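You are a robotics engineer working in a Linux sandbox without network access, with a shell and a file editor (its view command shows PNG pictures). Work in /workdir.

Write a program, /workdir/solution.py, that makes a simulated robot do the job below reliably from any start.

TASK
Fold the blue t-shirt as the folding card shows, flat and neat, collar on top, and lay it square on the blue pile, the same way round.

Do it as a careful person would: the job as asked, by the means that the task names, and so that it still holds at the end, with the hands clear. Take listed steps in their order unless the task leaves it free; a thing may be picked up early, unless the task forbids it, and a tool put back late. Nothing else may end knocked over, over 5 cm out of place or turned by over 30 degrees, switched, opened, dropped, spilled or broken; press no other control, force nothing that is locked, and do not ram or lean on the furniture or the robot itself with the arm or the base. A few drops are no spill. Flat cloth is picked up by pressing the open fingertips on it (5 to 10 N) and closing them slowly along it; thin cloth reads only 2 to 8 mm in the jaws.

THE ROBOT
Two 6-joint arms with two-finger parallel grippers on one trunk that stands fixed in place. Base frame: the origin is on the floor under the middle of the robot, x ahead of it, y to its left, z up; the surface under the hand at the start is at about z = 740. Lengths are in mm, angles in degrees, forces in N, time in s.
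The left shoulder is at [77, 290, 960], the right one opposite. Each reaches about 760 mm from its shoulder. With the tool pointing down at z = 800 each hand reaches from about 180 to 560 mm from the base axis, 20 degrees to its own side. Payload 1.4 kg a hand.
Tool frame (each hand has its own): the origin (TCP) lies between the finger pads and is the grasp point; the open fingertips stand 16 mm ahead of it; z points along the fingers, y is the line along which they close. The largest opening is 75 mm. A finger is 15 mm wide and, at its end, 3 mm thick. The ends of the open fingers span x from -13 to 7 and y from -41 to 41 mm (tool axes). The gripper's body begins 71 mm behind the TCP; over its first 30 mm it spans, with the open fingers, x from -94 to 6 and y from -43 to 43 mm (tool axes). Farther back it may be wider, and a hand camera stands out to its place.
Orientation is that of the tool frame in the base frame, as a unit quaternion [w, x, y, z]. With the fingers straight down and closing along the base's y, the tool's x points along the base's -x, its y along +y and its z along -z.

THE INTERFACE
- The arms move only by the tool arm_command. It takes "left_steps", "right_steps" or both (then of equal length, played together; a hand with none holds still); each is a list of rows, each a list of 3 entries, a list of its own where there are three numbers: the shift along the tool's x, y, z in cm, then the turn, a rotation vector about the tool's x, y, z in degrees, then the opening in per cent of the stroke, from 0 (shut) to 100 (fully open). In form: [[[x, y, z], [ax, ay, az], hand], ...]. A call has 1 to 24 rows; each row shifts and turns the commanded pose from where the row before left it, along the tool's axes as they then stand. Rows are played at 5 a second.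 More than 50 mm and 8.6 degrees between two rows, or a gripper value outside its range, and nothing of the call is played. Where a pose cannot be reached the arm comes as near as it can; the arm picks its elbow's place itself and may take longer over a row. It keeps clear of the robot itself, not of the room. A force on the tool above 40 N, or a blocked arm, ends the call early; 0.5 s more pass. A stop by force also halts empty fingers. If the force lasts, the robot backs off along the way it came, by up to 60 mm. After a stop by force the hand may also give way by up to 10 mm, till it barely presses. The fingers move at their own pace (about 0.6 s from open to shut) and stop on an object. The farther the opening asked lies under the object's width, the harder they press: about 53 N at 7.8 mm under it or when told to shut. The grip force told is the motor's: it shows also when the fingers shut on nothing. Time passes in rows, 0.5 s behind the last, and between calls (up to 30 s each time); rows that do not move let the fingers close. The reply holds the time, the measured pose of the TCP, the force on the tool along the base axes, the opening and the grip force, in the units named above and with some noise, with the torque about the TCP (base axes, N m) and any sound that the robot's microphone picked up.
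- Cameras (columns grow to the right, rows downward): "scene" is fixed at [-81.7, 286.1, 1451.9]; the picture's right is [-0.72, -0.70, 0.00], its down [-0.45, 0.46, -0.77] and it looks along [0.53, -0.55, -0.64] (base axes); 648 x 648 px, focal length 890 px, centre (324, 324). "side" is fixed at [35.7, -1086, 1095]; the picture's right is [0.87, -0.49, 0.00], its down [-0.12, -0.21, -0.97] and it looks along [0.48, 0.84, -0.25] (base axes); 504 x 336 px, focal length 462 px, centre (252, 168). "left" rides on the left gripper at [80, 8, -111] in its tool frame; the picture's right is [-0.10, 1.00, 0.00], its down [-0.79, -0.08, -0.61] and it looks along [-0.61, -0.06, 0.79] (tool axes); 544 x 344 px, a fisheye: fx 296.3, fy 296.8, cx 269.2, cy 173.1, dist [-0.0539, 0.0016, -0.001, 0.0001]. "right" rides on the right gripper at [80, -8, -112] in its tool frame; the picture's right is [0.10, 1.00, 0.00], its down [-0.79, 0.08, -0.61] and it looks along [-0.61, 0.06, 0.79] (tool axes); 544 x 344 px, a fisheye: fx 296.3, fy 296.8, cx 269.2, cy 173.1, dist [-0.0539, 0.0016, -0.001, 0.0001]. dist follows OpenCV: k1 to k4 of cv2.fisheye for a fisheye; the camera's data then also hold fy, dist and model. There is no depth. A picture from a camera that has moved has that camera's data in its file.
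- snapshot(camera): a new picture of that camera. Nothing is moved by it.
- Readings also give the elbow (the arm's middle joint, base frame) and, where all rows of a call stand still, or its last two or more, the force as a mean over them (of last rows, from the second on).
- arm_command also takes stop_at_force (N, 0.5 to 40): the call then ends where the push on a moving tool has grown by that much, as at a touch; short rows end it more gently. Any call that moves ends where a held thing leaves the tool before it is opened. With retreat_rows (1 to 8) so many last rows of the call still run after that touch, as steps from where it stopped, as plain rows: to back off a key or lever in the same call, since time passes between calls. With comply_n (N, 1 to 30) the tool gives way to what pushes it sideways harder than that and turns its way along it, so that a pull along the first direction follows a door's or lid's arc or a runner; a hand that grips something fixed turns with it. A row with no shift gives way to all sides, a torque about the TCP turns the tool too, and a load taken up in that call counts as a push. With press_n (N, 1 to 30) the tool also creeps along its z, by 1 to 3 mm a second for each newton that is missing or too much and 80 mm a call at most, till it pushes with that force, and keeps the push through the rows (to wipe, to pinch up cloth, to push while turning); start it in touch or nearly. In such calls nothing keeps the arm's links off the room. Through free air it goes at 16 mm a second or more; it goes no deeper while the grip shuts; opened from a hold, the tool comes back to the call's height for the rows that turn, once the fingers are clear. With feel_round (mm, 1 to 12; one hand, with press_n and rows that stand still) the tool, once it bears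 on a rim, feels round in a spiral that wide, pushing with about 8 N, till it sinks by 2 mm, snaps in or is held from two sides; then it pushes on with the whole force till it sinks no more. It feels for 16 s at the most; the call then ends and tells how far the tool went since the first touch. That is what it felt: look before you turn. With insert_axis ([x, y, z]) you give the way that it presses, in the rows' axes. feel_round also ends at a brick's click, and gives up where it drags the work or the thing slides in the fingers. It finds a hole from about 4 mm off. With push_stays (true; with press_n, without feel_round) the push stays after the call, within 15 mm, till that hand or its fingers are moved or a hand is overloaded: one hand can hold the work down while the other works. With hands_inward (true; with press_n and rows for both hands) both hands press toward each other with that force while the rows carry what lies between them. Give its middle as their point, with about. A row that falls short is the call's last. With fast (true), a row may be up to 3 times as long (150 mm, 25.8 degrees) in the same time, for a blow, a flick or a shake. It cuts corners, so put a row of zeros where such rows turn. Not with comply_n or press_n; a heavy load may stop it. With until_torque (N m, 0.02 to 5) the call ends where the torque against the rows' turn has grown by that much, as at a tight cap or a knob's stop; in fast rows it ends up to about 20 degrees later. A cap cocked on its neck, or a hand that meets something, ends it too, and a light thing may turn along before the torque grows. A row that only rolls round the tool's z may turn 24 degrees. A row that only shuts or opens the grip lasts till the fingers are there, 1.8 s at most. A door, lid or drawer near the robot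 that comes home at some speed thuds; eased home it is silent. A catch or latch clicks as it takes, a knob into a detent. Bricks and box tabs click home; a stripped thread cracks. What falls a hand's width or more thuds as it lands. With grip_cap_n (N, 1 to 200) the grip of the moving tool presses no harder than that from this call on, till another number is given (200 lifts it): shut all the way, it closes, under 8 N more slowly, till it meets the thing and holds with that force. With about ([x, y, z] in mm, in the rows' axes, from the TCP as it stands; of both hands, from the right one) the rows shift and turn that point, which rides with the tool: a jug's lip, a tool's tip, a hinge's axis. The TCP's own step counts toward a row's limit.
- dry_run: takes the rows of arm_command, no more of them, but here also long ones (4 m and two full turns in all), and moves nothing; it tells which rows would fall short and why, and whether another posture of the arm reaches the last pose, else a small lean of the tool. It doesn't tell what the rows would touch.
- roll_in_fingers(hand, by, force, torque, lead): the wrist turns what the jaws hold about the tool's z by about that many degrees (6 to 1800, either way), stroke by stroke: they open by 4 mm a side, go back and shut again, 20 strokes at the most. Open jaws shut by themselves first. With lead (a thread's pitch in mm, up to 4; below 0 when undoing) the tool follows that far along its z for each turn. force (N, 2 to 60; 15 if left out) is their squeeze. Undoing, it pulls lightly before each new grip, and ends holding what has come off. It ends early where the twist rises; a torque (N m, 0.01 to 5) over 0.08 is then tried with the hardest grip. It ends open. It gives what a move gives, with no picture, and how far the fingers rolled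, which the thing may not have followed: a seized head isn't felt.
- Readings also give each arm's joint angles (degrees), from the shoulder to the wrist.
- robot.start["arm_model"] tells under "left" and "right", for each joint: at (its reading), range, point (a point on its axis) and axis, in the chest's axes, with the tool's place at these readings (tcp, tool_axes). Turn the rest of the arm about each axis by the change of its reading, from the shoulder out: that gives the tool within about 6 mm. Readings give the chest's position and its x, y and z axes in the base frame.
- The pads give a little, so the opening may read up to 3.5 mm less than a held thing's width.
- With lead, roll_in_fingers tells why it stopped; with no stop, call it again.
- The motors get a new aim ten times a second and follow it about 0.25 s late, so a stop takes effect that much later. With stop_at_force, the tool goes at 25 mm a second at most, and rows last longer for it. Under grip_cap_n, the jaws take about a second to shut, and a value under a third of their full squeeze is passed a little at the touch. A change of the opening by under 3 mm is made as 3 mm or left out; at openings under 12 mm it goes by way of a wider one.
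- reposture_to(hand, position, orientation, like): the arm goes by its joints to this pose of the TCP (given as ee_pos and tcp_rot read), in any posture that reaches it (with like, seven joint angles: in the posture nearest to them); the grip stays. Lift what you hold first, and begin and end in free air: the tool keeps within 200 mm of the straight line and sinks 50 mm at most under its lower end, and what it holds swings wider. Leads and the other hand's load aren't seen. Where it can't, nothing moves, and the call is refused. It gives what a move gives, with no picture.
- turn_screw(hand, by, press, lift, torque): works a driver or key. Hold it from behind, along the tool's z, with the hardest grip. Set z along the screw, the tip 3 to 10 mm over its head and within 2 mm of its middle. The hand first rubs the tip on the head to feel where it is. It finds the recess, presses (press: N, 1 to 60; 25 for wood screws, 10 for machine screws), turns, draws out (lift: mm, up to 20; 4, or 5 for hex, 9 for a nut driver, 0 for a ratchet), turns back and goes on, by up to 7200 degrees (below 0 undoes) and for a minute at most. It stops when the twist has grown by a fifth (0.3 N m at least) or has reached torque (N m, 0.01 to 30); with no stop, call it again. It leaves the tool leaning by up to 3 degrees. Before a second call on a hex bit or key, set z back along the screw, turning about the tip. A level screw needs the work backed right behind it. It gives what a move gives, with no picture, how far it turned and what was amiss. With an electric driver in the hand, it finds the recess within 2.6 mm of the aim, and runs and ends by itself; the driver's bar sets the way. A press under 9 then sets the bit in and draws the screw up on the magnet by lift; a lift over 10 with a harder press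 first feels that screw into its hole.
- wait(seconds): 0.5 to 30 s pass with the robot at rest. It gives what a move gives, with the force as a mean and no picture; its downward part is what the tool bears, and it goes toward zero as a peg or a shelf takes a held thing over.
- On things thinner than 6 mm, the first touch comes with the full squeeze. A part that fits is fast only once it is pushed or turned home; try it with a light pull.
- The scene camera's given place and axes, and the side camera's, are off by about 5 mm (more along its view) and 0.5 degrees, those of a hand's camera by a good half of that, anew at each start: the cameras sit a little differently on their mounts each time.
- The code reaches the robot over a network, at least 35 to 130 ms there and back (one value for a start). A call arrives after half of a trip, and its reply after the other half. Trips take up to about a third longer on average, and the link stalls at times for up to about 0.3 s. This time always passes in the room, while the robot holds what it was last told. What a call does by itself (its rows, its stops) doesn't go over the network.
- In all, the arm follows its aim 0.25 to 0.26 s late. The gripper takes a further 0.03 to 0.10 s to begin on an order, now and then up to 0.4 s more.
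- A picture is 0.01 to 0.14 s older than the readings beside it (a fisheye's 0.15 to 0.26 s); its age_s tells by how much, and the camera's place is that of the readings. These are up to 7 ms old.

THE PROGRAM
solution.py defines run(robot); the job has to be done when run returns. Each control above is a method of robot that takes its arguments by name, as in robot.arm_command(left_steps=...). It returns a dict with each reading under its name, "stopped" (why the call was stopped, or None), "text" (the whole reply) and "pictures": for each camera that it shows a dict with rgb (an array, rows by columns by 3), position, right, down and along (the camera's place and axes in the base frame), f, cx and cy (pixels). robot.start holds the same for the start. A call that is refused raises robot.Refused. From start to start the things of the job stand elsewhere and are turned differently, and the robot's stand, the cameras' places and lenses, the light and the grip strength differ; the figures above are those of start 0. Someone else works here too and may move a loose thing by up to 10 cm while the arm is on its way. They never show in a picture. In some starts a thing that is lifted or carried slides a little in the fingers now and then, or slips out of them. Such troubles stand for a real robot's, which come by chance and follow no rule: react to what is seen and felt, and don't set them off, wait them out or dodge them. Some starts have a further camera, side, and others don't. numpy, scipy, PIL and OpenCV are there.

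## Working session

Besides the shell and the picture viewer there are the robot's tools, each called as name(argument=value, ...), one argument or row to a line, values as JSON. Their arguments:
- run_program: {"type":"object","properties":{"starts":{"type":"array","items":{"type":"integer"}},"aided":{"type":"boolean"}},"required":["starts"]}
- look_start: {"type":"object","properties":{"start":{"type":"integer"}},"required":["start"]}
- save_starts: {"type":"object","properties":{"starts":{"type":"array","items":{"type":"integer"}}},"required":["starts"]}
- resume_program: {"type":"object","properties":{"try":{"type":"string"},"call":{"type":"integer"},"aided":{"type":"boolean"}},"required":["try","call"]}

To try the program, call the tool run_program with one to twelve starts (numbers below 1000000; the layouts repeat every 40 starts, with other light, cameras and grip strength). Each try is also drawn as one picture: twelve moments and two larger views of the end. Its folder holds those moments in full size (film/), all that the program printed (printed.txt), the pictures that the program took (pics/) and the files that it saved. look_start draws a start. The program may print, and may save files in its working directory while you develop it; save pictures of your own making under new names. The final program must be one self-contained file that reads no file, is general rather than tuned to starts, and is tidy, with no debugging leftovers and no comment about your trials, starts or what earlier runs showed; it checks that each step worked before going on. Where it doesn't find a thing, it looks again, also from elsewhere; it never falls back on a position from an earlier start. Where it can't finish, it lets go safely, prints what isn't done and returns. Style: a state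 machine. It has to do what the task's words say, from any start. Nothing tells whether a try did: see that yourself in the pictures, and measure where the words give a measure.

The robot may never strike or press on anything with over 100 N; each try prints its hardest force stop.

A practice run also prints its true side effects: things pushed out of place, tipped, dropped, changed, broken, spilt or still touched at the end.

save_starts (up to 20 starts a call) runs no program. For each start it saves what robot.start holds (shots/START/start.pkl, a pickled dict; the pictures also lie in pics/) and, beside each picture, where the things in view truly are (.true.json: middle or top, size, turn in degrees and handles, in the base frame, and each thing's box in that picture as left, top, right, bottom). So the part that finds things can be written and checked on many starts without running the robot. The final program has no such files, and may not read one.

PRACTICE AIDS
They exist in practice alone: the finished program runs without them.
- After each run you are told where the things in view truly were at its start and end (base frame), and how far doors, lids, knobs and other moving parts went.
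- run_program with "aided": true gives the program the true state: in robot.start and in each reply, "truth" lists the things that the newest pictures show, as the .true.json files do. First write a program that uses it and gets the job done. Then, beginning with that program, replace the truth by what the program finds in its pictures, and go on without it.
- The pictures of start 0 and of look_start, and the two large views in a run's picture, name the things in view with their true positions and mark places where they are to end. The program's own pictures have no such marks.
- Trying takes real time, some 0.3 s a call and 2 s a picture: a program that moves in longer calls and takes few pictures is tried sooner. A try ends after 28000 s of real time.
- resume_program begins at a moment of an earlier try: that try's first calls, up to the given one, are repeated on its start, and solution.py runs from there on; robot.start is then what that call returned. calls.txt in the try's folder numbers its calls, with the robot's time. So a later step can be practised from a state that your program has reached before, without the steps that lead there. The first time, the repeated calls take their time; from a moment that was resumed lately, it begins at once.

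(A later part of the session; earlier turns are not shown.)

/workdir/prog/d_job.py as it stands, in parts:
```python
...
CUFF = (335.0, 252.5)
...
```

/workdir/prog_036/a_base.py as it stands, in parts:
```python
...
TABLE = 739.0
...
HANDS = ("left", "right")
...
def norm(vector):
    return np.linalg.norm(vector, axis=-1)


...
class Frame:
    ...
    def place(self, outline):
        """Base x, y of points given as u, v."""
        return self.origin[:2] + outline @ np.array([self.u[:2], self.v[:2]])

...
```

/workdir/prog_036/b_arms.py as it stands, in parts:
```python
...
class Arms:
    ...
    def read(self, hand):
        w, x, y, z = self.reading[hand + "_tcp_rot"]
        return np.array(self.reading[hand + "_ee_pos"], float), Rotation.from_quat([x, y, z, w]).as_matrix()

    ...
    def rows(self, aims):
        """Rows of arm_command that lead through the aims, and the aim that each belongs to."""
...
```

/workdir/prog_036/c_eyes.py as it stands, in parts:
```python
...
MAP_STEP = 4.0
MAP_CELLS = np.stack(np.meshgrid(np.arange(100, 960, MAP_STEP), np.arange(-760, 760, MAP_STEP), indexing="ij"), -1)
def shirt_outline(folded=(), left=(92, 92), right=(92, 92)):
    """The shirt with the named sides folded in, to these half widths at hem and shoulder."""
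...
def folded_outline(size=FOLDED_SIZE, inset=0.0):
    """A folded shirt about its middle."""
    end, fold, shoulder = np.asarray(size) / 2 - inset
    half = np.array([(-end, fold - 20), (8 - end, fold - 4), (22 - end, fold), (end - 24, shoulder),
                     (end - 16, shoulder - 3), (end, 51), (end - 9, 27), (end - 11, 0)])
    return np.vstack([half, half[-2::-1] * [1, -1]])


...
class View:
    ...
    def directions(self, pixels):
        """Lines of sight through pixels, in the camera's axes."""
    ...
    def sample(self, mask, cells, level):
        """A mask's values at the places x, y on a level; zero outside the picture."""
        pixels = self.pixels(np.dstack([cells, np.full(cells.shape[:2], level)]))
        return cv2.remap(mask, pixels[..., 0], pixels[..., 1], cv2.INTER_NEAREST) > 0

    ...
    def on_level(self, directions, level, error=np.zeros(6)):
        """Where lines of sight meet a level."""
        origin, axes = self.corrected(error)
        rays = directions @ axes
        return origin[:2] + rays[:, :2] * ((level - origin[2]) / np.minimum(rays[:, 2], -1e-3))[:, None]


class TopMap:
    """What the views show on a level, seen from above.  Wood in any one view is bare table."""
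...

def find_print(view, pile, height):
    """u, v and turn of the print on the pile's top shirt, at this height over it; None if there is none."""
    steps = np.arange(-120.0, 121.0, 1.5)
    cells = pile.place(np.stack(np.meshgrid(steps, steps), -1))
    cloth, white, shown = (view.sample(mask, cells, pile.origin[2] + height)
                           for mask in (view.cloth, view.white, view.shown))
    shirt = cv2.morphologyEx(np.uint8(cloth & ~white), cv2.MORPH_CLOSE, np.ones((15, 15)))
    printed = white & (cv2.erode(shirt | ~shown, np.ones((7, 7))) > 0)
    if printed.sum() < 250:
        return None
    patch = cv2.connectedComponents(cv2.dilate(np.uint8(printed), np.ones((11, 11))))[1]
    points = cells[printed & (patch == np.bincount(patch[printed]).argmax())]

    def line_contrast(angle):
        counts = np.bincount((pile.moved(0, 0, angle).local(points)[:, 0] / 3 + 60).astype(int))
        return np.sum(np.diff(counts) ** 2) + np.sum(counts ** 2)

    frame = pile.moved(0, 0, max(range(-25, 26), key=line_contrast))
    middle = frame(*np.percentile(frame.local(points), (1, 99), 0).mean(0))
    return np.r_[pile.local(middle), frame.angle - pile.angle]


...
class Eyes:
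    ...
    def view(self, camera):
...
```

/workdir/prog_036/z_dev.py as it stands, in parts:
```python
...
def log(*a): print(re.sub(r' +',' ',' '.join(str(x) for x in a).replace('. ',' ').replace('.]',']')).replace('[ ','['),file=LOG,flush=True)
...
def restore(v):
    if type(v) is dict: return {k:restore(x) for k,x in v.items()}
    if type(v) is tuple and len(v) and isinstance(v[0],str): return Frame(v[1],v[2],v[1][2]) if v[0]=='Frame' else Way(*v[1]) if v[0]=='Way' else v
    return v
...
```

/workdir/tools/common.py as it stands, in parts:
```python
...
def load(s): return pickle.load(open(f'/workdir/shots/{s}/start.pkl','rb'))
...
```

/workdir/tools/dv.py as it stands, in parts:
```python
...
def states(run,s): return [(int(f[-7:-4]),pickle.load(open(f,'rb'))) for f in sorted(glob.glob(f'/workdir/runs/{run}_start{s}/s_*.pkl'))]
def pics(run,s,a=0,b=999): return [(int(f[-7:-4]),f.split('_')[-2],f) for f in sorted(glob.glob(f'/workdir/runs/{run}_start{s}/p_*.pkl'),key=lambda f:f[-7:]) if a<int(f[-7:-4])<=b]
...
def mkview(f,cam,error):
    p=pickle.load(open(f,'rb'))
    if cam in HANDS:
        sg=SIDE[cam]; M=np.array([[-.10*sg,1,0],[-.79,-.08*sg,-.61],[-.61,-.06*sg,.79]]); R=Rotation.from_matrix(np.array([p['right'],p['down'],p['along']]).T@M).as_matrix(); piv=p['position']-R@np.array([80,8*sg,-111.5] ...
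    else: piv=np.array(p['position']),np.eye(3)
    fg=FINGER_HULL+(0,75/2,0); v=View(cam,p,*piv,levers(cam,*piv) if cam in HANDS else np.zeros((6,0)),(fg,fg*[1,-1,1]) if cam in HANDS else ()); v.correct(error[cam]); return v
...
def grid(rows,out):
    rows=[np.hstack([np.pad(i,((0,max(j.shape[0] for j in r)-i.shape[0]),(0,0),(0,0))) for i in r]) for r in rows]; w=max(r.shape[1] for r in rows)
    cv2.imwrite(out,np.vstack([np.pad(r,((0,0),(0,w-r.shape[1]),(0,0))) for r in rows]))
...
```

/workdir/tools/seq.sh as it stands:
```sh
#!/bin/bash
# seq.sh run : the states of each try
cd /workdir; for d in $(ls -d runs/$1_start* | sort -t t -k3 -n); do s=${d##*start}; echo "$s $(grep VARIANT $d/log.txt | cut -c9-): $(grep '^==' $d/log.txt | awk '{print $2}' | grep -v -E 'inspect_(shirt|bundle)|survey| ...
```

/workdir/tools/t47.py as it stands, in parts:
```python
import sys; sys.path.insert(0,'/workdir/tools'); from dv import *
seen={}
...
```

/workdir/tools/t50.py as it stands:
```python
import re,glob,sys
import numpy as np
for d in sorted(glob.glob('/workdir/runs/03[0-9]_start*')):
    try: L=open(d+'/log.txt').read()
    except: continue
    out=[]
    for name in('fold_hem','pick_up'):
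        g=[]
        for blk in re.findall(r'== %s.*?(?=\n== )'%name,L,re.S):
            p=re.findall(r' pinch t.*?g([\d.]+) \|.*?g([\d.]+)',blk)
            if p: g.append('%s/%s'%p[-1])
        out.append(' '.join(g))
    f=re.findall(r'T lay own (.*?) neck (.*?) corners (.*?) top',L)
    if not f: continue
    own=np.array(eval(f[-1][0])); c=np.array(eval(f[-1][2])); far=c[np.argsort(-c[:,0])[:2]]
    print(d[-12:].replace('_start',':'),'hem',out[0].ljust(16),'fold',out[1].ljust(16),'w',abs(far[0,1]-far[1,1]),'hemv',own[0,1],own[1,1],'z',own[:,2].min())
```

```bash
cd /workdir; tools/seq.sh 038 | cut -c1-250; for d in runs/038_start*; do echo ${d##*start} $(grep TRIAL $d/log.txt | sed 's/ TRIAL//' | tr '\n' '|'); done; python3 tools/t50.py | grep '038:'; grep -B3 -A3 "stopped" runs/038_start62/log.txt | cut -c1-220; python3 tools/top.py v/t38.png $(for s in 277 206 233 33 22 13 62 220 14 55 281 16; do echo 038:$s; done)
```

```text
13 0: sidex2 hem turnx3 lay ip square_up ip   [0!] neck [89 4 2] corners [[90 -68] [77 95] [-123 72] [-104 -75]] top 46
14 0: sidex2 hem turnx3 lay ip square_up ip   [0!] neck [97 -2 2] corners [[-106 -74] [88 -92] [81 95] [-109 69]] top 42
16 0: sidex2 hem turnx4 lay ip square_up ip square_up ip   [0!] neck [90 -1 2] corners [[80 -82] [74 89] [-117 81] [-112 -70]] top 44
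22 0: sidex2 hem turnx3 lay square_up ip   [0!] neck [80 -1 3] corners [[84 -110] [111 77] [-85 78] [-104 -72]] top 36
33 0: sidex2 make_room hem turnx3 lay ip square_up ip square_up ip square_up ip   [0!] neck [93 3 3] corners [[-106 -87] [88 -97] [74 89] [-110 69]] top 40
55 0: sidex2 make_room hem turnx3 lay ip   [0!] neck [95 -21 2] corners [[87 -99] [94 77] [-117 72] [-102 -81]] top 44
62 0: sidex2 hem turnx3 lay square_up ip square_up ip   [1!] neck [98 -2 2] corners [[91 -92] [92 87] [-122 60] [-106 -83]] top 45
206 0: sidex2 hem turnx3 lay ip square_up ip   [0!] neck [82 -9 5] corners [[59 -97] [83 91] [-109 81] [-115 -74]] top 40
220 0: sidex2 make_room hem turnx3 lay square_up ip square_up ip square_up ip square_up ip   [0!] neck [78 17 2] corners [[67 -74] [61 104] [-151 73] [-130 -83]] top 36
233 0: sidex2 make_room hem turnx3 lay ip square_up ip   [0!] neck [93 -2 2] corners [[-103 -77] [80 -99] [89 86] [-111 68]] top 40
277 0: sidex2 hem turnx3 lay ip square_up ip   [0!] neck [92 -9 6] corners [[-111 -70] [82 -97] [84 89] [-107 80]] top 34
281 0: sidex2 tuck_in hemx2 turnx3 lay ip square_up ip square_up ip square_up ip   [0!] neck [106 16 2] corners [[98 -83] [102 97] [-101 93] [-105 -70]] top 37
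13 lean+ 4.4 4.8| deep 5.8 6.1| force 5.4 6.1| out 4.8 4.8| lean- 6.5 6.5|
14 force 4.8 6.9| deep 5.0 6.4| lean+ 5.0 6.2| lean- 6.2 5.0| out 4.9 3.6|
16 lean+ 4.7 5.6| lean- 6.3 6.1| out 5.0 5.0| force 6.5 5.2| deep 6.3 6.3|
206 deep 5.1 6.9| force 6.0 6.9| out 3.9 6.0| lean- 6.3 6.9| lean+ 4.8 7.2|
22 lean- 4.7 6.5| lean+ 3.7 5.4| deep 4.6 5.9| force 3.7 5.6| out 3.4 4.1|
220 deep 4.6 6.3| lean+ 4.0 5.3| lean- 3.3 5.9| out 4.3 5.0| force 4.0 5.9|
233 force 6.1 6.6| out 3.8 5.0| lean- 6.1 6.2| lean+ 4.5 4.8| deep 6.6 6.4|
277 lean+ 5.0 6.3| deep 6.9 6.8| force 6.8 5.5| out 5.2 4.0| lean- 6.1 5.5|
281 lean- 4.8 6.1| out 5.4 3.8| force 6.7 6.7| deep 6.4 5.4| lean+ 6.1 4.2|
33 out 5.0 6.2| lean- 4.3 6.7| lean+ 4.1 6.2| deep 4.8 6.5| force 5.5 6.2|
55 out 6.2 5.3| force 5.2 6.1| deep 6.2 6.7| lean+ 6.1 5.2| lean- 4.7 6.2|
62 lean+ 3.7 5.4| lean- 4.8 6.1| out 1.7 5.8| force 4.8 6.8| deep 6.1 6.8|
/038:13 hem 3.4/6.8          fold 6.5/6.5          w 157 hemv 64 -28 z 5
/038:14 hem 4.6/4.5          fold 3.6/4.9          w 182 hemv 68 -68 z 3
/038:16 hem 6.8/7.0          fold 6.3/6.3          w 171 hemv 37 -42 z 2
038:206 hem 8.4/4.2          fold 7.2/4.8          w 156 hemv 17 -36 z 2
/038:22 hem 6.0/3.8          fold 4.1/3.4          w 200 hemv 47 -55 z 8
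038:220 hem 5.0/4.0          fold 5.9/4.0          w 195 hemv 87 -18 z -22
038:233 hem 6.2/6.2          fold 6.4/6.6          w 179 hemv 55 -63 z 4
038:277 hem 5.2/6.3          fold 5.5/6.1          w 198 hemv 55 -49 z 8
038:281 hem 6.1/1.6 3.2/5.4  fold 4.2/6.1          w 178 hemv 36 -54 z 2
/038:33 hem 6.0/6.2          fold 6.2/5.5          w 189 hemv 66 -60 z 8
/038:55 hem 6.5/2.8          fold 6.2/4.7          w 176 hemv 53 -17 z 3
/038:62 hem 7.5/8.5          fold 6.8/6.1          w 175 hemv 30 -34 z 5
== draw_near call 8 t11 real44
== fold_side call 8 t11 real44
 #9 travel t21 | r [618 -200 823] A[-2 24 0] e[-0 0 1] r[0 -0 1] F[-10 -2 -1] g75.1 | l [300 330 910] A[0 0 0] e[1 -2 -0] r[-0 0 0] F[2 -0 1] g75.1 
 ! stopped in row 3 (right hand): the force on the tool passed its limit at 40 N (the readings are from after the stop); the commanded pose is now the measured one
 #10 pinch t22 | r [620 -201 812] A[-3 24 0] e[0 0 0] r[0 0 0] F[-0 1 -0] g75.1 CUT
 shift right [-0.1 6.7 0 ]
 #12 pinch t24 | r [618 -193 760] A[-3 22 0] e[14 1 32] r[-1 4 0] F[-4 -1 5] g34.3 
```

View /workdir/v/t38.png

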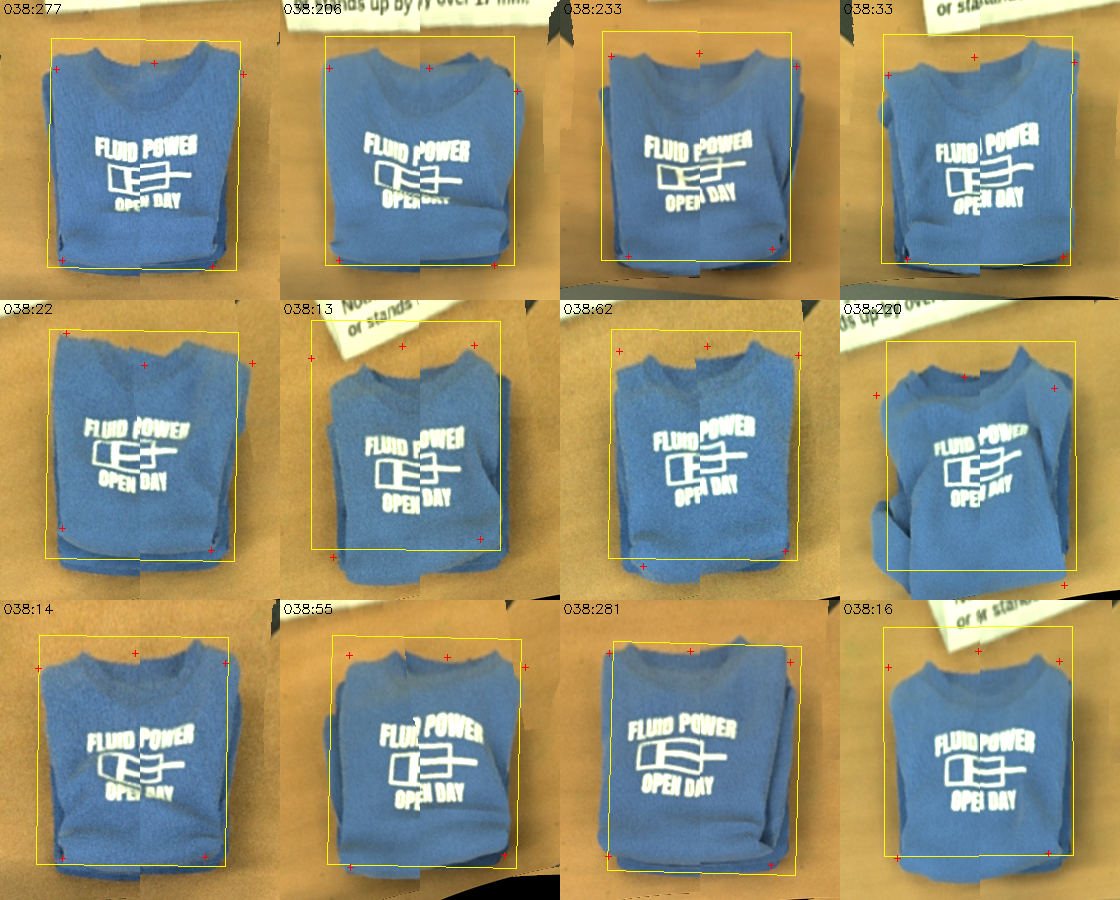

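```bash
cd /workdir; ls runs/038_start62 | grep -v pkl; ls runs/038_start62/pics | head -5; ls runs/038_start62/film; python3 - <<'E'
import json,glob
for s in range(40):
    for f in glob.glob(f'/workdir/shots/{s}/**/*.true.json',recursive=True):
        j=json.load(open(f)); j=j if isinstance(j,list) else j.get('things',j)
        c=[t for t in j if 'card' in t['name']]
        if c:
            t=c[0]; sh=[t for t in j if 'neck' in t]
            print(s,t['centre'],t['size'],t['yaw'],sh and sh[0]['own_corners'][3][:2]); break
    else: print(s,'none')
E
sed -n '/== fold_side/,/== inspect_shirt/p' runs/038_start62/log.txt | head -14 | cut -c1-150
```

```text
calls.txt
film
film.png
log.txt
pics
printed.txt
solution.py
000_left.json
000_left.png
000_right.json
000_right.png
000_scene.json
00_0s.png
01_27s.png
02_47s.png
03_65s.png
04_92s.png
05_110s.png
06_134s.png
07_156s.png
08_195s.png
09_238s.png
10_276s.png
11_298s.png
0 none
1 none
2 none
3 none
4 none
5 none
6 none
7 none
8 none
9 none
10 none
11 none
12 none
13 none
14 none
15 none
16 none
17 none
18 none
19 none
20 none
21 none
22 none
23 none
24 none
25 none
26 none
27 none
28 none
29 none
30 none
31 none
32 none
33 none
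34 none
35 none
36 none
37 none
38 none
39 none
== fold_side call 8 t11 real44
 #9 travel t21 | r [618 -200 823] A[-2 24 0] e[-0 0 1] r[0 -0 1] F[-10 -2 -1] g75.1 | l [300 330 910] A[0 0 0] e[1 -2 -0] r[-0 0 0] F[2 -0 1] g75.1 
 ! stopped in row 3 (right hand): the force on the tool passed its limit at 40 N (the readings are from after the stop); the commanded pose is now the
 #10 pinch t22 | r [620 -201 812] A[-3 24 0] e[0 0 0] r[0 0 0] F[-0 1 -0] g75.1 CUT
 shift right [-0.1 6.7 0 ]
 #12 pinch t24 | r [618 -193 760] A[-3 22 0] e[14 1 32] r[-1 4 0] F[-4 -1 5] g34.3 
 #13 bear t25 | r [618 -193 742] A[-2 21 0] e[12 2 31] r[-1 3 0] F[-4 -0 10] g34.3 
 #14 bear t27 | r [618 -193 742] A[-2 21 0] e[8 2 20] r[-1 2 0] F[-2 0 4] g34.3 
 #15 bear t28 | r [618 -193 742] A[-2 21 0] e[5 2 11] r[-1 1 0] F[-2 0 7] g34.0 
 #16 pinch t31 | r [619 -177 742] A[-2 22 0] e[1 -8 2] r[-1 -0 -1] F[-6 -2 6] g1.7 
 #17 lay_over t35 | r [577 107 749] A[23 40 12] e[2 -1 9] r[-0 0 -0] F[-6 -4 2] g1.7 
 #18 release t37 | r [573 137 819] A[21 45 15] e[4 1 1] r[-0 1 1] F[4 2 -2] g31.6 
== inspect_shirt call 18 t37 real214
== fold_side call 22 t41 real222
```

View /workdir/runs/038_start62/film.png

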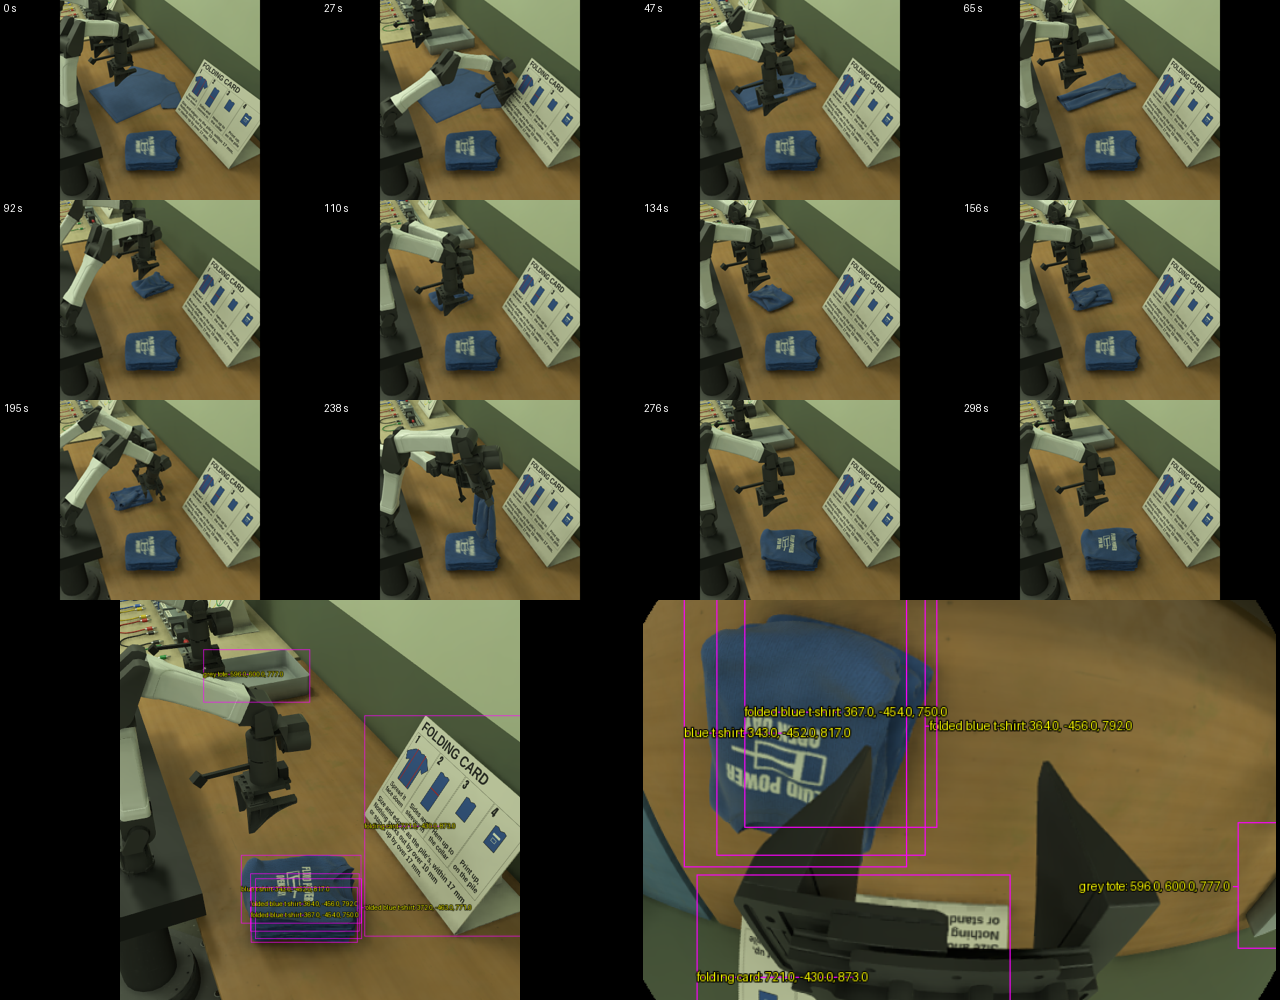

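```bash
cd /workdir; cat > tools/t52.py <<'E'
# card: front-left corner per layout, and its movement during runs
import sys; sys.path.insert(0,'/workdir/tools'); from dv import *
def card(p):
    im=p['rgb'].astype(np.float32); im=cv2.GaussianBlur(im,(0,0),.8)+4; r,g,b=cv2.split(im)
    m=((np.log(b/r)>-.45)&(r>1.0*np.percentile(r,60))&(r>90)).astype(np.uint8); m[:,:300]=0; m[:120]=0
    m=cv2.morphologyEx(m,cv2.MORPH_OPEN,np.ones((5,5))); n,l,st,_=cv2.connectedComponentsWithStats(m)
    return l==1+st[1:,4].argmax()
def move(a,b,m):
    ga,gb=(cv2.cvtColor(x['rgb'],cv2.COLOR_RGB2GRAY) for x in(a,b))
    m=cv2.morphologyEx(m.astype(np.uint8),cv2.MORPH_CLOSE,np.ones((25,25))); m=cv2.erode(m,np.ones((15,15)))
    pts=cv2.goodFeaturesToTrack(ga,80,.05,8,mask=m)
    if pts is None: return -1
    q,ok,_=cv2.calcOpticalFlowPyrLK(ga,gb,pts,None,winSize=(31,31),maxLevel=3)
    return np.median(norm((q-pts)[:,0])[ok[:,0]>0])
for d in sorted(glob.glob('/workdir/runs/%s_start*'%sys.argv[1])):
    fs=sorted(glob.glob(d+'/p_*_scene_*.pkl'),key=lambda f:f[-7:])
    if len(fs)<2: continue
    P=[pickle.load(open(f,'rb')) for f in fs]; m=card(P[0]); e=move(P[0],P[-1],m)
    if e>.7 or e<0:
        mv=[move(P[0],p,m) for p in P]; last=0; o=[]
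        for f,x in zip(fs,mv):
            if abs(x-last)>.7: o.append('%s %.1f'%(f.split('/p_')[1][:-4].replace('_scene',''),x)); last=x
        print(d.split('/')[-1],int(d.split('start')[1])%40,'%.1f'%e,o[:6])
E
python3 tools/t52.py '03[1-8]'
```

```text
031_start14 14 20.3 ['inspect_bundle_062 122.2', 'inspect_bundle_072 0.1', 'hang_111 192.1', 'carry_to_pile_112 189.9', 'lay_116 25.1', 'inspect_pile_119 24.2']
031_start62 22 11.8 ['inspect_shirt_021 11.8']
031_start72 32 2.5 ['inspect_shirt_033 2.5']
032_start10 10 12.9 ['inspect_shirt_021 12.9']
032_start13 13 154.6 ['inspect_bundle_053 82.5', 'inspect_bundle_063 8.9', 'inspect_bundle_074 8.1', 'find_pile_085 9.1', 'hang_103 0.2', 'lay_108 30.6']
032_start19 19 7.4 ['inspect_shirt_021 7.4', 'hang_101 8.6', 'lay_105 7.4']
032_start22 22 10.5 ['inspect_shirt_021 10.5']
032_start27 27 17.5 ['inspect_shirt_022 17.5']
033_start108 28 2.4 ['inspect_shirt_022 2.4']
033_start113 33 82.5 ['inspect_shirt_018 96.2', 'inspect_shirt_032 93.7', 'inspect_shirt_045 95.5', 'end_047 82.5']
033_start50 10 13.4 ['inspect_shirt_021 13.5']
033_start51 11 154.4 ['inspect_shirt_022 99.0', 'inspect_shirt_035 93.6', 'end_037 154.4']
033_start68 28 140.7 ['inspect_shirt_022 48.3', 'end_038 140.7']
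033_start90 10 6.4 ['inspect_shirt_021 6.4']
033_start91 11 35.7 ['inspect_shirt_022 46.2', 'inspect_shirt_035 50.7', 'end_037 35.7']
034_start130 10 21.5 ['inspect_shirt_021 21.5']
034_start131 11 110.2 ['inspect_shirt_022 77.2', 'inspect_shirt_035 79.0', 'end_037 110.2']
034_start148 28 5.5 ['inspect_shirt_021 5.5']
034_start153 33 105.9 ['inspect_shirt_019 78.2', 'end_047 105.9']
034_start170 10 6.1 ['inspect_shirt_021 6.1']
034_start188 28 11.5 ['inspect_shirt_022 11.5']
035_start206 6 114.9 ['inspect_shirt_019 47.3', 'inspect_shirt_046 55.6', 'inspect_bundle_063 106.8', 'inspect_bundle_074 49.4', 'inspect_bundle_085 47.1', 'inspect_bundle_096 39.6']
035_start210 10 26.3 ['inspect_shirt_021 26.3']
035_start219 19 5.2 ['inspect_shirt_022 5.2']
035_start220 20 128.3 ['inspect_shirt_022 26.6', 'inspect_bundle_054 67.2', 'inspect_bundle_065 3.6', 'inspect_bundle_076 1.7', 'inspect_bundle_087 3.2', 'hang_105 119.2']
035_start221 21 6.8 ['inspect_shirt_019 2.0', 'inspect_shirt_032 3.3', 'inspect_shirt_045 4.4', 'inspect_bundle_075 7.6', 'inspect_bundle_097 6.7', 'hang_115 3.7']
035_start222 22 119.1 ['inspect_bundle_064 136.3', 'inspect_bundle_075 6.8', 'inspect_bundle_086 0.1', 'hang_116 60.5', 'carry_to_pile_117 32.5', 'lay_121 46.4']
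035_start230 30 85.6 ['inspect_shirt_022 3.8', 'inspect_shirt_036 5.2', 'inspect_shirt_047 1.5', 'inspect_bundle_064 73.3', 'inspect_bundle_075 1.2', 'inspect_bundle_097 0.5']
036_start250 10 17.0 ['inspect_shirt_021 17.0']
036_start273 33 118.6 ['inspect_shirt_019 75.2', 'inspect_shirt_033 79.3', 'end_059 118.6']
036_start313 33 2.7 ['inspect_shirt_032 2.7']
036_start335 15 16.5 ['inspect_shirt_019 50.8', 'inspect_shirt_032 38.2', 'inspect_shirt_046 40.0', 'inspect_shirt_057 59.2', 'end_059 16.5']
036_start353 33 1.5 ['inspect_shirt_032 1.5']
037_start259 19 5.4 ['inspect_shirt_021 5.4', 'lay_107 8.5', 'inspect_pile_110 5.4']
037_start262 22 12.6 ['inspect_shirt_022 12.6']
037_start276 36 198.1 ['inspect_shirt_021 25.4', 'inspect_shirt_035 27.8', 'inspect_bundle_052 178.1', 'inspect_bundle_063 18.6', 'inspect_bundle_074 15.5', 'inspect_bundle_085 17.3']
037_start279 39 14.7 ['inspect_shirt_022 14.7', 'hang_126 43.3', 'lay_131 14.7']
037_start393 33 3.6 ['inspect_shirt_032 3.6']
038_start13 13 154.8 ['inspect_bundle_053 82.4', 'inspect_bundle_064 8.6', 'inspect_bundle_086 7.8', 'hang_152 0.2', 'lay_157 35.3', 'inspect_pile_160 154.4']
038_start14 14 22.2 ['inspect_bundle_062 122.4', 'inspect_bundle_073 0.1', 'hang_158 171.2', 'carry_to_pile_159 172.5', 'lay_163 23.4', 'inspect_pile_166 20.3']
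038_start206 6 118.5 ['inspect_shirt_019 48.1', 'inspect_shirt_032 51.3', 'inspect_shirt_046 46.0', 'inspect_bundle_063 113.5', 'inspect_bundle_074 51.1', 'inspect_bundle_085 47.2']
038_start22 22 10.6 ['inspect_shirt_021 10.6']
038_start220 20 127.0 ['inspect_shirt_021 32.5', 'inspect_shirt_034 30.6', 'inspect_shirt_045 21.7', 'inspect_bundle_062 73.8', 'inspect_bundle_073 5.1', 'inspect_bundle_084 3.5']
038_start233 33 24.0 ['inspect_shirt_033 24.0']
038_start33 33 6.3 ['inspect_shirt_032 6.3']
038_start62 22 15.1 ['inspect_shirt_022 15.1']
numpy/_core/fromnumeric.py:3860: RuntimeWarning: Mean of empty slice.
  return _methods._mean(a, axis=axis, dtype=dtype,
numpy/_core/_methods.py:144: RuntimeWarning: invalid value encountered in divide
  ret = ret.dtype.type(ret / rcount)
```

```bash
cd /workdir; cat tools/dv.py | head -60; sed -n 1,25p tools/t30.py
```

```text
# helpers to rebuild Views from a dev run
import sys,time; sys.path.insert(0,'/workdir/tools'); from common import *
exec(''.join(open(f'/workdir/prog/{n}.py').read() for n in('a_base','b_arms','c_eyes','d_job')))
_z=open('/workdir/prog/z_dev.py').read(); exec(_z[_z.index('def restore'):])
def states(run,s): return [(int(f[-7:-4]),pickle.load(open(f,'rb'))) for f in sorted(glob.glob(f'/workdir/runs/{run}_start{s}/s_*.pkl'))]
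def pics(run,s,a=0,b=999): return [(int(f[-7:-4]),f.split('_')[-2],f) for f in sorted(glob.glob(f'/workdir/runs/{run}_start{s}/p_*.pkl'),key=lambda f:f[-7:]) if a<int(f[-7:-4])<=b]
def levers(h,tcp,R):
    J=Posture(h,tcp+R@FINGERTIP,hand_angles(R),np.zeros(6)).jacobian(); return np.vstack([R.T@J[3:],R.T@np.radians(J[:3])])
def mkview(f,cam,error):
    p=pickle.load(open(f,'rb'))
    if cam in HANDS:
        sg=SIDE[cam]; M=np.array([[-.10*sg,1,0],[-.79,-.08*sg,-.61],[-.61,-.06*sg,.79]]); R=Rotation.from_matrix(np.array([p['right'],p['down'],p['along']]).T@M).as_matrix(); piv=p['position']-R@np.array([80,8*sg,-111.5]),R
    else: piv=np.array(p['position']),np.eye(3)
    fg=FINGER_HULL+(0,75/2,0); v=View(cam,p,*piv,levers(cam,*piv) if cam in HANDS else np.zeros((6,0)),(fg,fg*[1,-1,1]) if cam in HANDS else ()); v.correct(error[cam]); return v
COL={'left':(0,0,255),'right':(0,200,0),'scene':(255,0,255)}
def plan(views,F,level,polys=(),R=(-40,490,-280,280),k=1.):
    im=np.full((int((R[1]-R[0])*k),int((R[3]-R[2])*k),3),255,np.uint8); px=lambda q:np.c_[(R[3]-q[:,1])*k,(R[1]-q[:,0])*k].round().astype(np.int32)
    for p in polys: cv2.polylines(im,[px(F.local(p))],1,(170,170,170))
    for v in views:
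        for x,y in px(F.local(v.on_level(v.rim,level))):
            if 0<=y<im.shape[0] and 0<=x<im.shape[1]: im[y,x]=COL[v.camera]
    t=views[0].lens['truth'].get('shirt')
    if t:
        for p in px(F.local(np.array(t['corners']+[t['neck']]))): cv2.drawMarker(im,tuple(map(int,p)),(0,0,0),cv2.MARKER_CROSS,7)
    return im
def shot(v,H):
    im=v.lens['rgb'][:,:,::-1]; im=im[::-1,::-1] if v.camera in HANDS else im
    return cv2.resize(np.ascontiguousarray(im),(im.shape[1]*H//im.shape[0],H),interpolation=cv2.INTER_AREA)
def grid(rows,out):
    rows=[np.hstack([np.pad(i,((0,max(j.shape[0] for j in r)-i.shape[0]),(0,0),(0,0))) for i in r]) for r in rows]; w=max(r.shape[1] for r in rows)
    cv2.imwrite(out,np.vstack([np.pad(r,((0,0),(0,w-r.shape[1]),(0,0))) for r in rows]))
def overlay(v,pts,H=344,gain=True):
    im=v.lens['rgb'][:,:,::-1].astype(np.float32); im=np.ascontiguousarray(np.clip(im*(min(2.5,200/np.percentile(im.max(2),85)) if gain else 1),0,255).astype(np.uint8))
    c=dict(v.lens,position=v.origin,right=v.axes[0],down=v.axes[1],along=v.axes[2])
    for u in proj(c,pts):
        if abs(u).max()<2000: cv2.circle(im,tuple(int(round(x)) for x in u),1,(0,255,255),-1)
    if len(v.rim):
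        for u in proj(c,v.origin+v.rim@v.axes*100).round().astype(int):
            if 0<=u[1]<im.shape[0] and 0<=u[0]<im.shape[1]: im[u[1],u[0]]=(0,0,255)
    im=im[::-1,::-1] if v.camera in HANDS else im
    return cv2.resize(np.ascontiguousarray(im),(im.shape[1]*H//im.shape[0],H),interpolation=cv2.INTER_AREA)
def dense(poly,z,step=10):
    return np.array([np.r_[mix(a,b,s),z] for a,b in zip(poly,np.roll(poly,-1,0)) for s in shares(int(norm(b-a)/step)+1)])
# t30.py out run:start[:k] ... : print of the pile (find_pile) and of the laid shirt, per view
import sys; sys.path.insert(0,'/workdir/tools'); from dv import *
np.set_printoptions(precision=0,suppress=True,linewidth=200); rows=[]
def group(run,s,name,k=-1):
    st=states(run,s); idx=[i for i,x in enumerate(st) if x[1]['name']==name]; i=idx[k]; n,d=st[i]; err=restore(d['eyes'])['error']
    return [mkview(f,c,err) for _,c,f in pics(run,s,n,st[i+1][0] if i+1<len(st) else 999) if name in f], restore(st[min(i+1,len(st)-1)][1]['job'])
def rect(v,P,level,k=.8):
    uu,vv=np.meshgrid(np.arange(150,-150,-1/k),np.arange(140,-140,-1/k),indexing='ij'); cells=P.place(np.dstack([uu,vv]))
    px=v.pixels(np.dstack([cells,np.full(uu.shape,level)])); im=cv2.remap(v.lens['rgb'][:,:,::-1].copy(),px[...,0],px[...,1],cv2.INTER_LINEAR).astype(np.float32)
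    im=np.clip(im*min(2.5,205/np.percentile(im.max(2),85)),0,255).astype(np.uint8); im[v.sample(v.white,cells,level)]=(0,0,255); im[~v.sample(v.shown,cells,level)]//=3; return im
if __name__=='__main__':
  for a in sys.argv[2:]:
    run,s=a.split(':')[:2]; v0,J=group(run,s,'find_pile'); v1,_=group(run,s,'inspect_pile',0); P=J['pile']
    rows.append([rect(v,P,P.origin[2]) for v in v0]+[rect(v,P,P.origin[2]+18) for v in v1])
  grid(rows,sys.argv[1])
```

```bash
cd /workdir; python3 - <<'E'
p='prog/c_eyes.py'; s=open(p).read()
s=s.replace('''def find_print(view, pile, height):''','''def card_distances(views):
    """How far each cell of the map is from the folding card's front edge and what lies behind that."""
    pale = np.any([view.sample(view.white, MAP_CELLS, TABLE) for view in views if view.camera in HANDS], 0)
    pale = cv2.morphologyEx(np.uint8(pale & ~TopMap(views).wood), cv2.MORPH_CLOSE, np.ones((3, 3)))
    patch = cv2.connectedComponents(cv2.morphologyEx(pale, cv2.MORPH_OPEN, np.ones((2, 2))))[1]
    card = (patch > 0) & (np.bincount(patch.ravel())[patch] * MAP_STEP ** 2 > 150 ** 2)
    return cv2.distanceTransform(np.uint8(np.cumsum(card, 0) == 0), cv2.DIST_L2, 5) * MAP_STEP


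def find_print(view, pile, height):''')
open(p,'w').write(s)
E
cat > tools/t53.py <<'E'
import sys; sys.path.insert(0,'/workdir/tools'); from dv import *
best={}
for d in sorted(glob.glob('/workdir/runs/0[23]*_start*')):
    run,s=d.split('/')[-1].split('_start')
    if int(run)>=26 and len(glob.glob(d+'/p_survey_*'))==5 and len(glob.glob(d+'/s_*'))>2: best[int(s)%40]=(run,s)
print(sorted(set(range(40))-set(best)))
ims=[]; OUT={}
for l,(run,s) in sorted(best.items()):
    st=states(run,s); D=st[1][1]; err=restore(D['eyes'])['error']; J=restore(D['job'])
    vs=[mkview(f,c,err) for _,c,f in pics(run,s,0,st[1][0])][:3]
    dist=card_distances(vs); sh=J['shirt']; at=lambda p:dist[tuple(np.round((p[:2]-MAP_CELLS[0,0])/MAP_STEP).astype(int))]
    OUT[l]=dict(dist=dist,shirt=(sh.origin,sh.angle),pile=(J['pile'].origin,J['pile'].angle),run=run,s=s)
    top=TopMap(vs); im=np.full(dist.shape+(3,),60,np.uint8); im[top.wood]=(90,150,200); im[top.cloth]=(200,110,50); im[dist==0]=255
    for P,o in((sh,shirt_outline()),(J['pile'],folded_outline())): cv2.polylines(im,[np.round((P.place(o)-MAP_CELLS[0,0])[:,::-1]/MAP_STEP).astype(np.int32)],1,(0,0,255))
    im=np.ascontiguousarray(im[:190,30:340][::-1,::-1]); im=cv2.resize(im,None,fx=.8,fy=.8,interpolation=cv2.INTER_AREA)
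    cv2.putText(im,'%d: %d %d'%(l,at(sh(CUFF[0],-CUFF[1])),at(sh(CUFF[0],CUFF[1]))),(3,145),0,.45,(0,255,255),1); ims.append(im)
pickle.dump(OUT,open('/workdir/v/cards.pkl','wb'))
grid([ims[i:i+5] for i in range(0,len(ims),5)],'/workdir/v/cards.png')
E
python3 tools/t53.py
```

```text
[0, 3, 4, 7, 17, 24, 34]
```

View /workdir/v/cards.png

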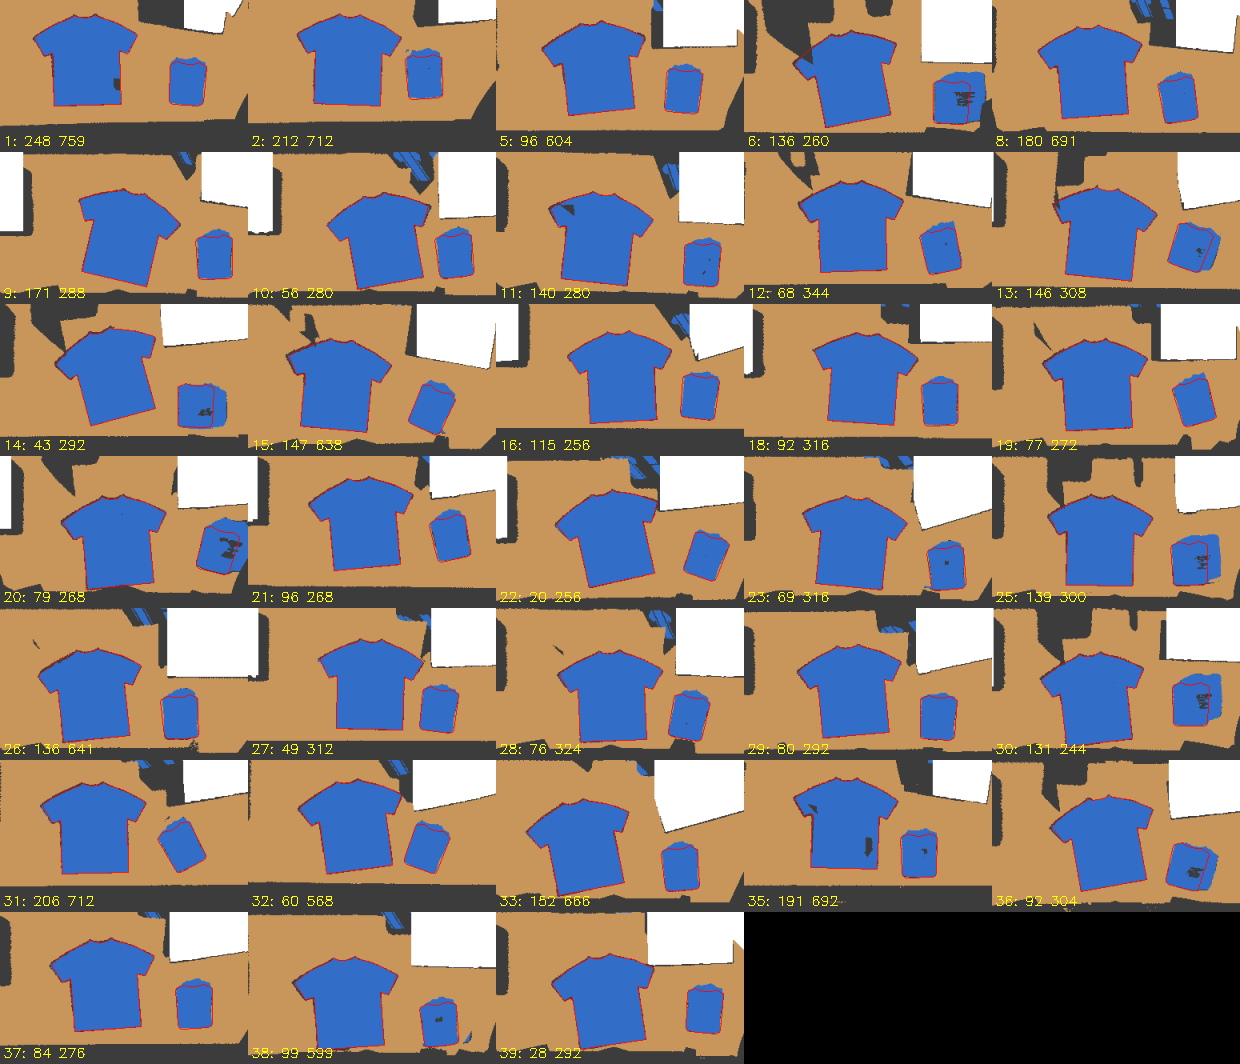

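```bash
cd /workdir; python3 - <<'E'
import sys; sys.path.insert(0,'/workdir/tools'); from dv import *
O=pickle.load(open('v/cards.pkl','rb')); rows=[]
for l in(10,19,2):
    r=[]
    for c in('left','right','scene'):
        p=pickle.load(open(sorted(glob.glob('runs/%s_start%s/p_survey_%s_*'%(O[l]['run'],O[l]['s'],c)))[0],'rb')); im=p['rgb'][:,:,::-1]
        im=im[::-1,::-1][90:344,100:544] if c!='scene' else im[130:384,270:648]
        r.append(np.ascontiguousarray(im))
    rows.append(r)
grid(rows,'v/cards2.png')
E
```

```text
(no output)
```

View /workdir/v/cards2.png

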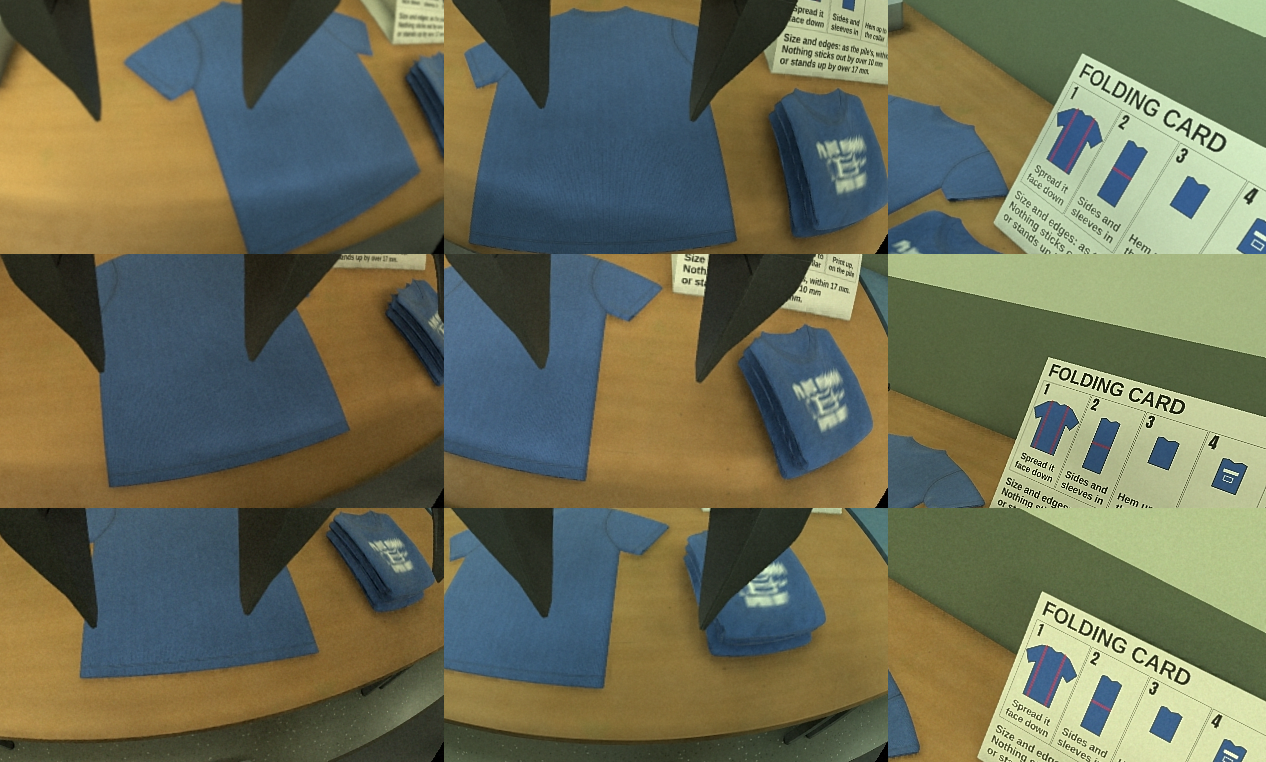

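```bash
cd /workdir; python3 - <<'E'
import sys; sys.path.insert(0,'/workdir/tools'); from dv import *
np.set_printoptions(precision=0,suppress=True)
O=pickle.load(open('v/cards.pkl','rb'))
for l,top,bot in((10,(1082-888+270,54+130),(993-888+270,220+130)),(19,(1049-888+270,358-254+130),(990-888+270,506-254+130))):
    f=sorted(glob.glob('runs/%s_start%s/p_survey_scene_*'%(O[l]['run'],O[l]['s'])))[0]; v=mkview(f,'scene',{'scene':np.zeros(6)})
    print(l,v.origin,v.on_level(v.directions(np.array([top],float)),1007),v.on_level(v.directions(np.array([bot],float)),739),v.on_level(v.directions(np.array([top],float)),739))
E
```

```text
10 [   40. -1012.  1420.] [[ 654. -371.]] [[ 518. -363.]] [[1051.   45.]]
19 [-140. -798. 1346.] [[ 685. -227.]] [[ 575. -202.]] [[1338.  224.]]
```

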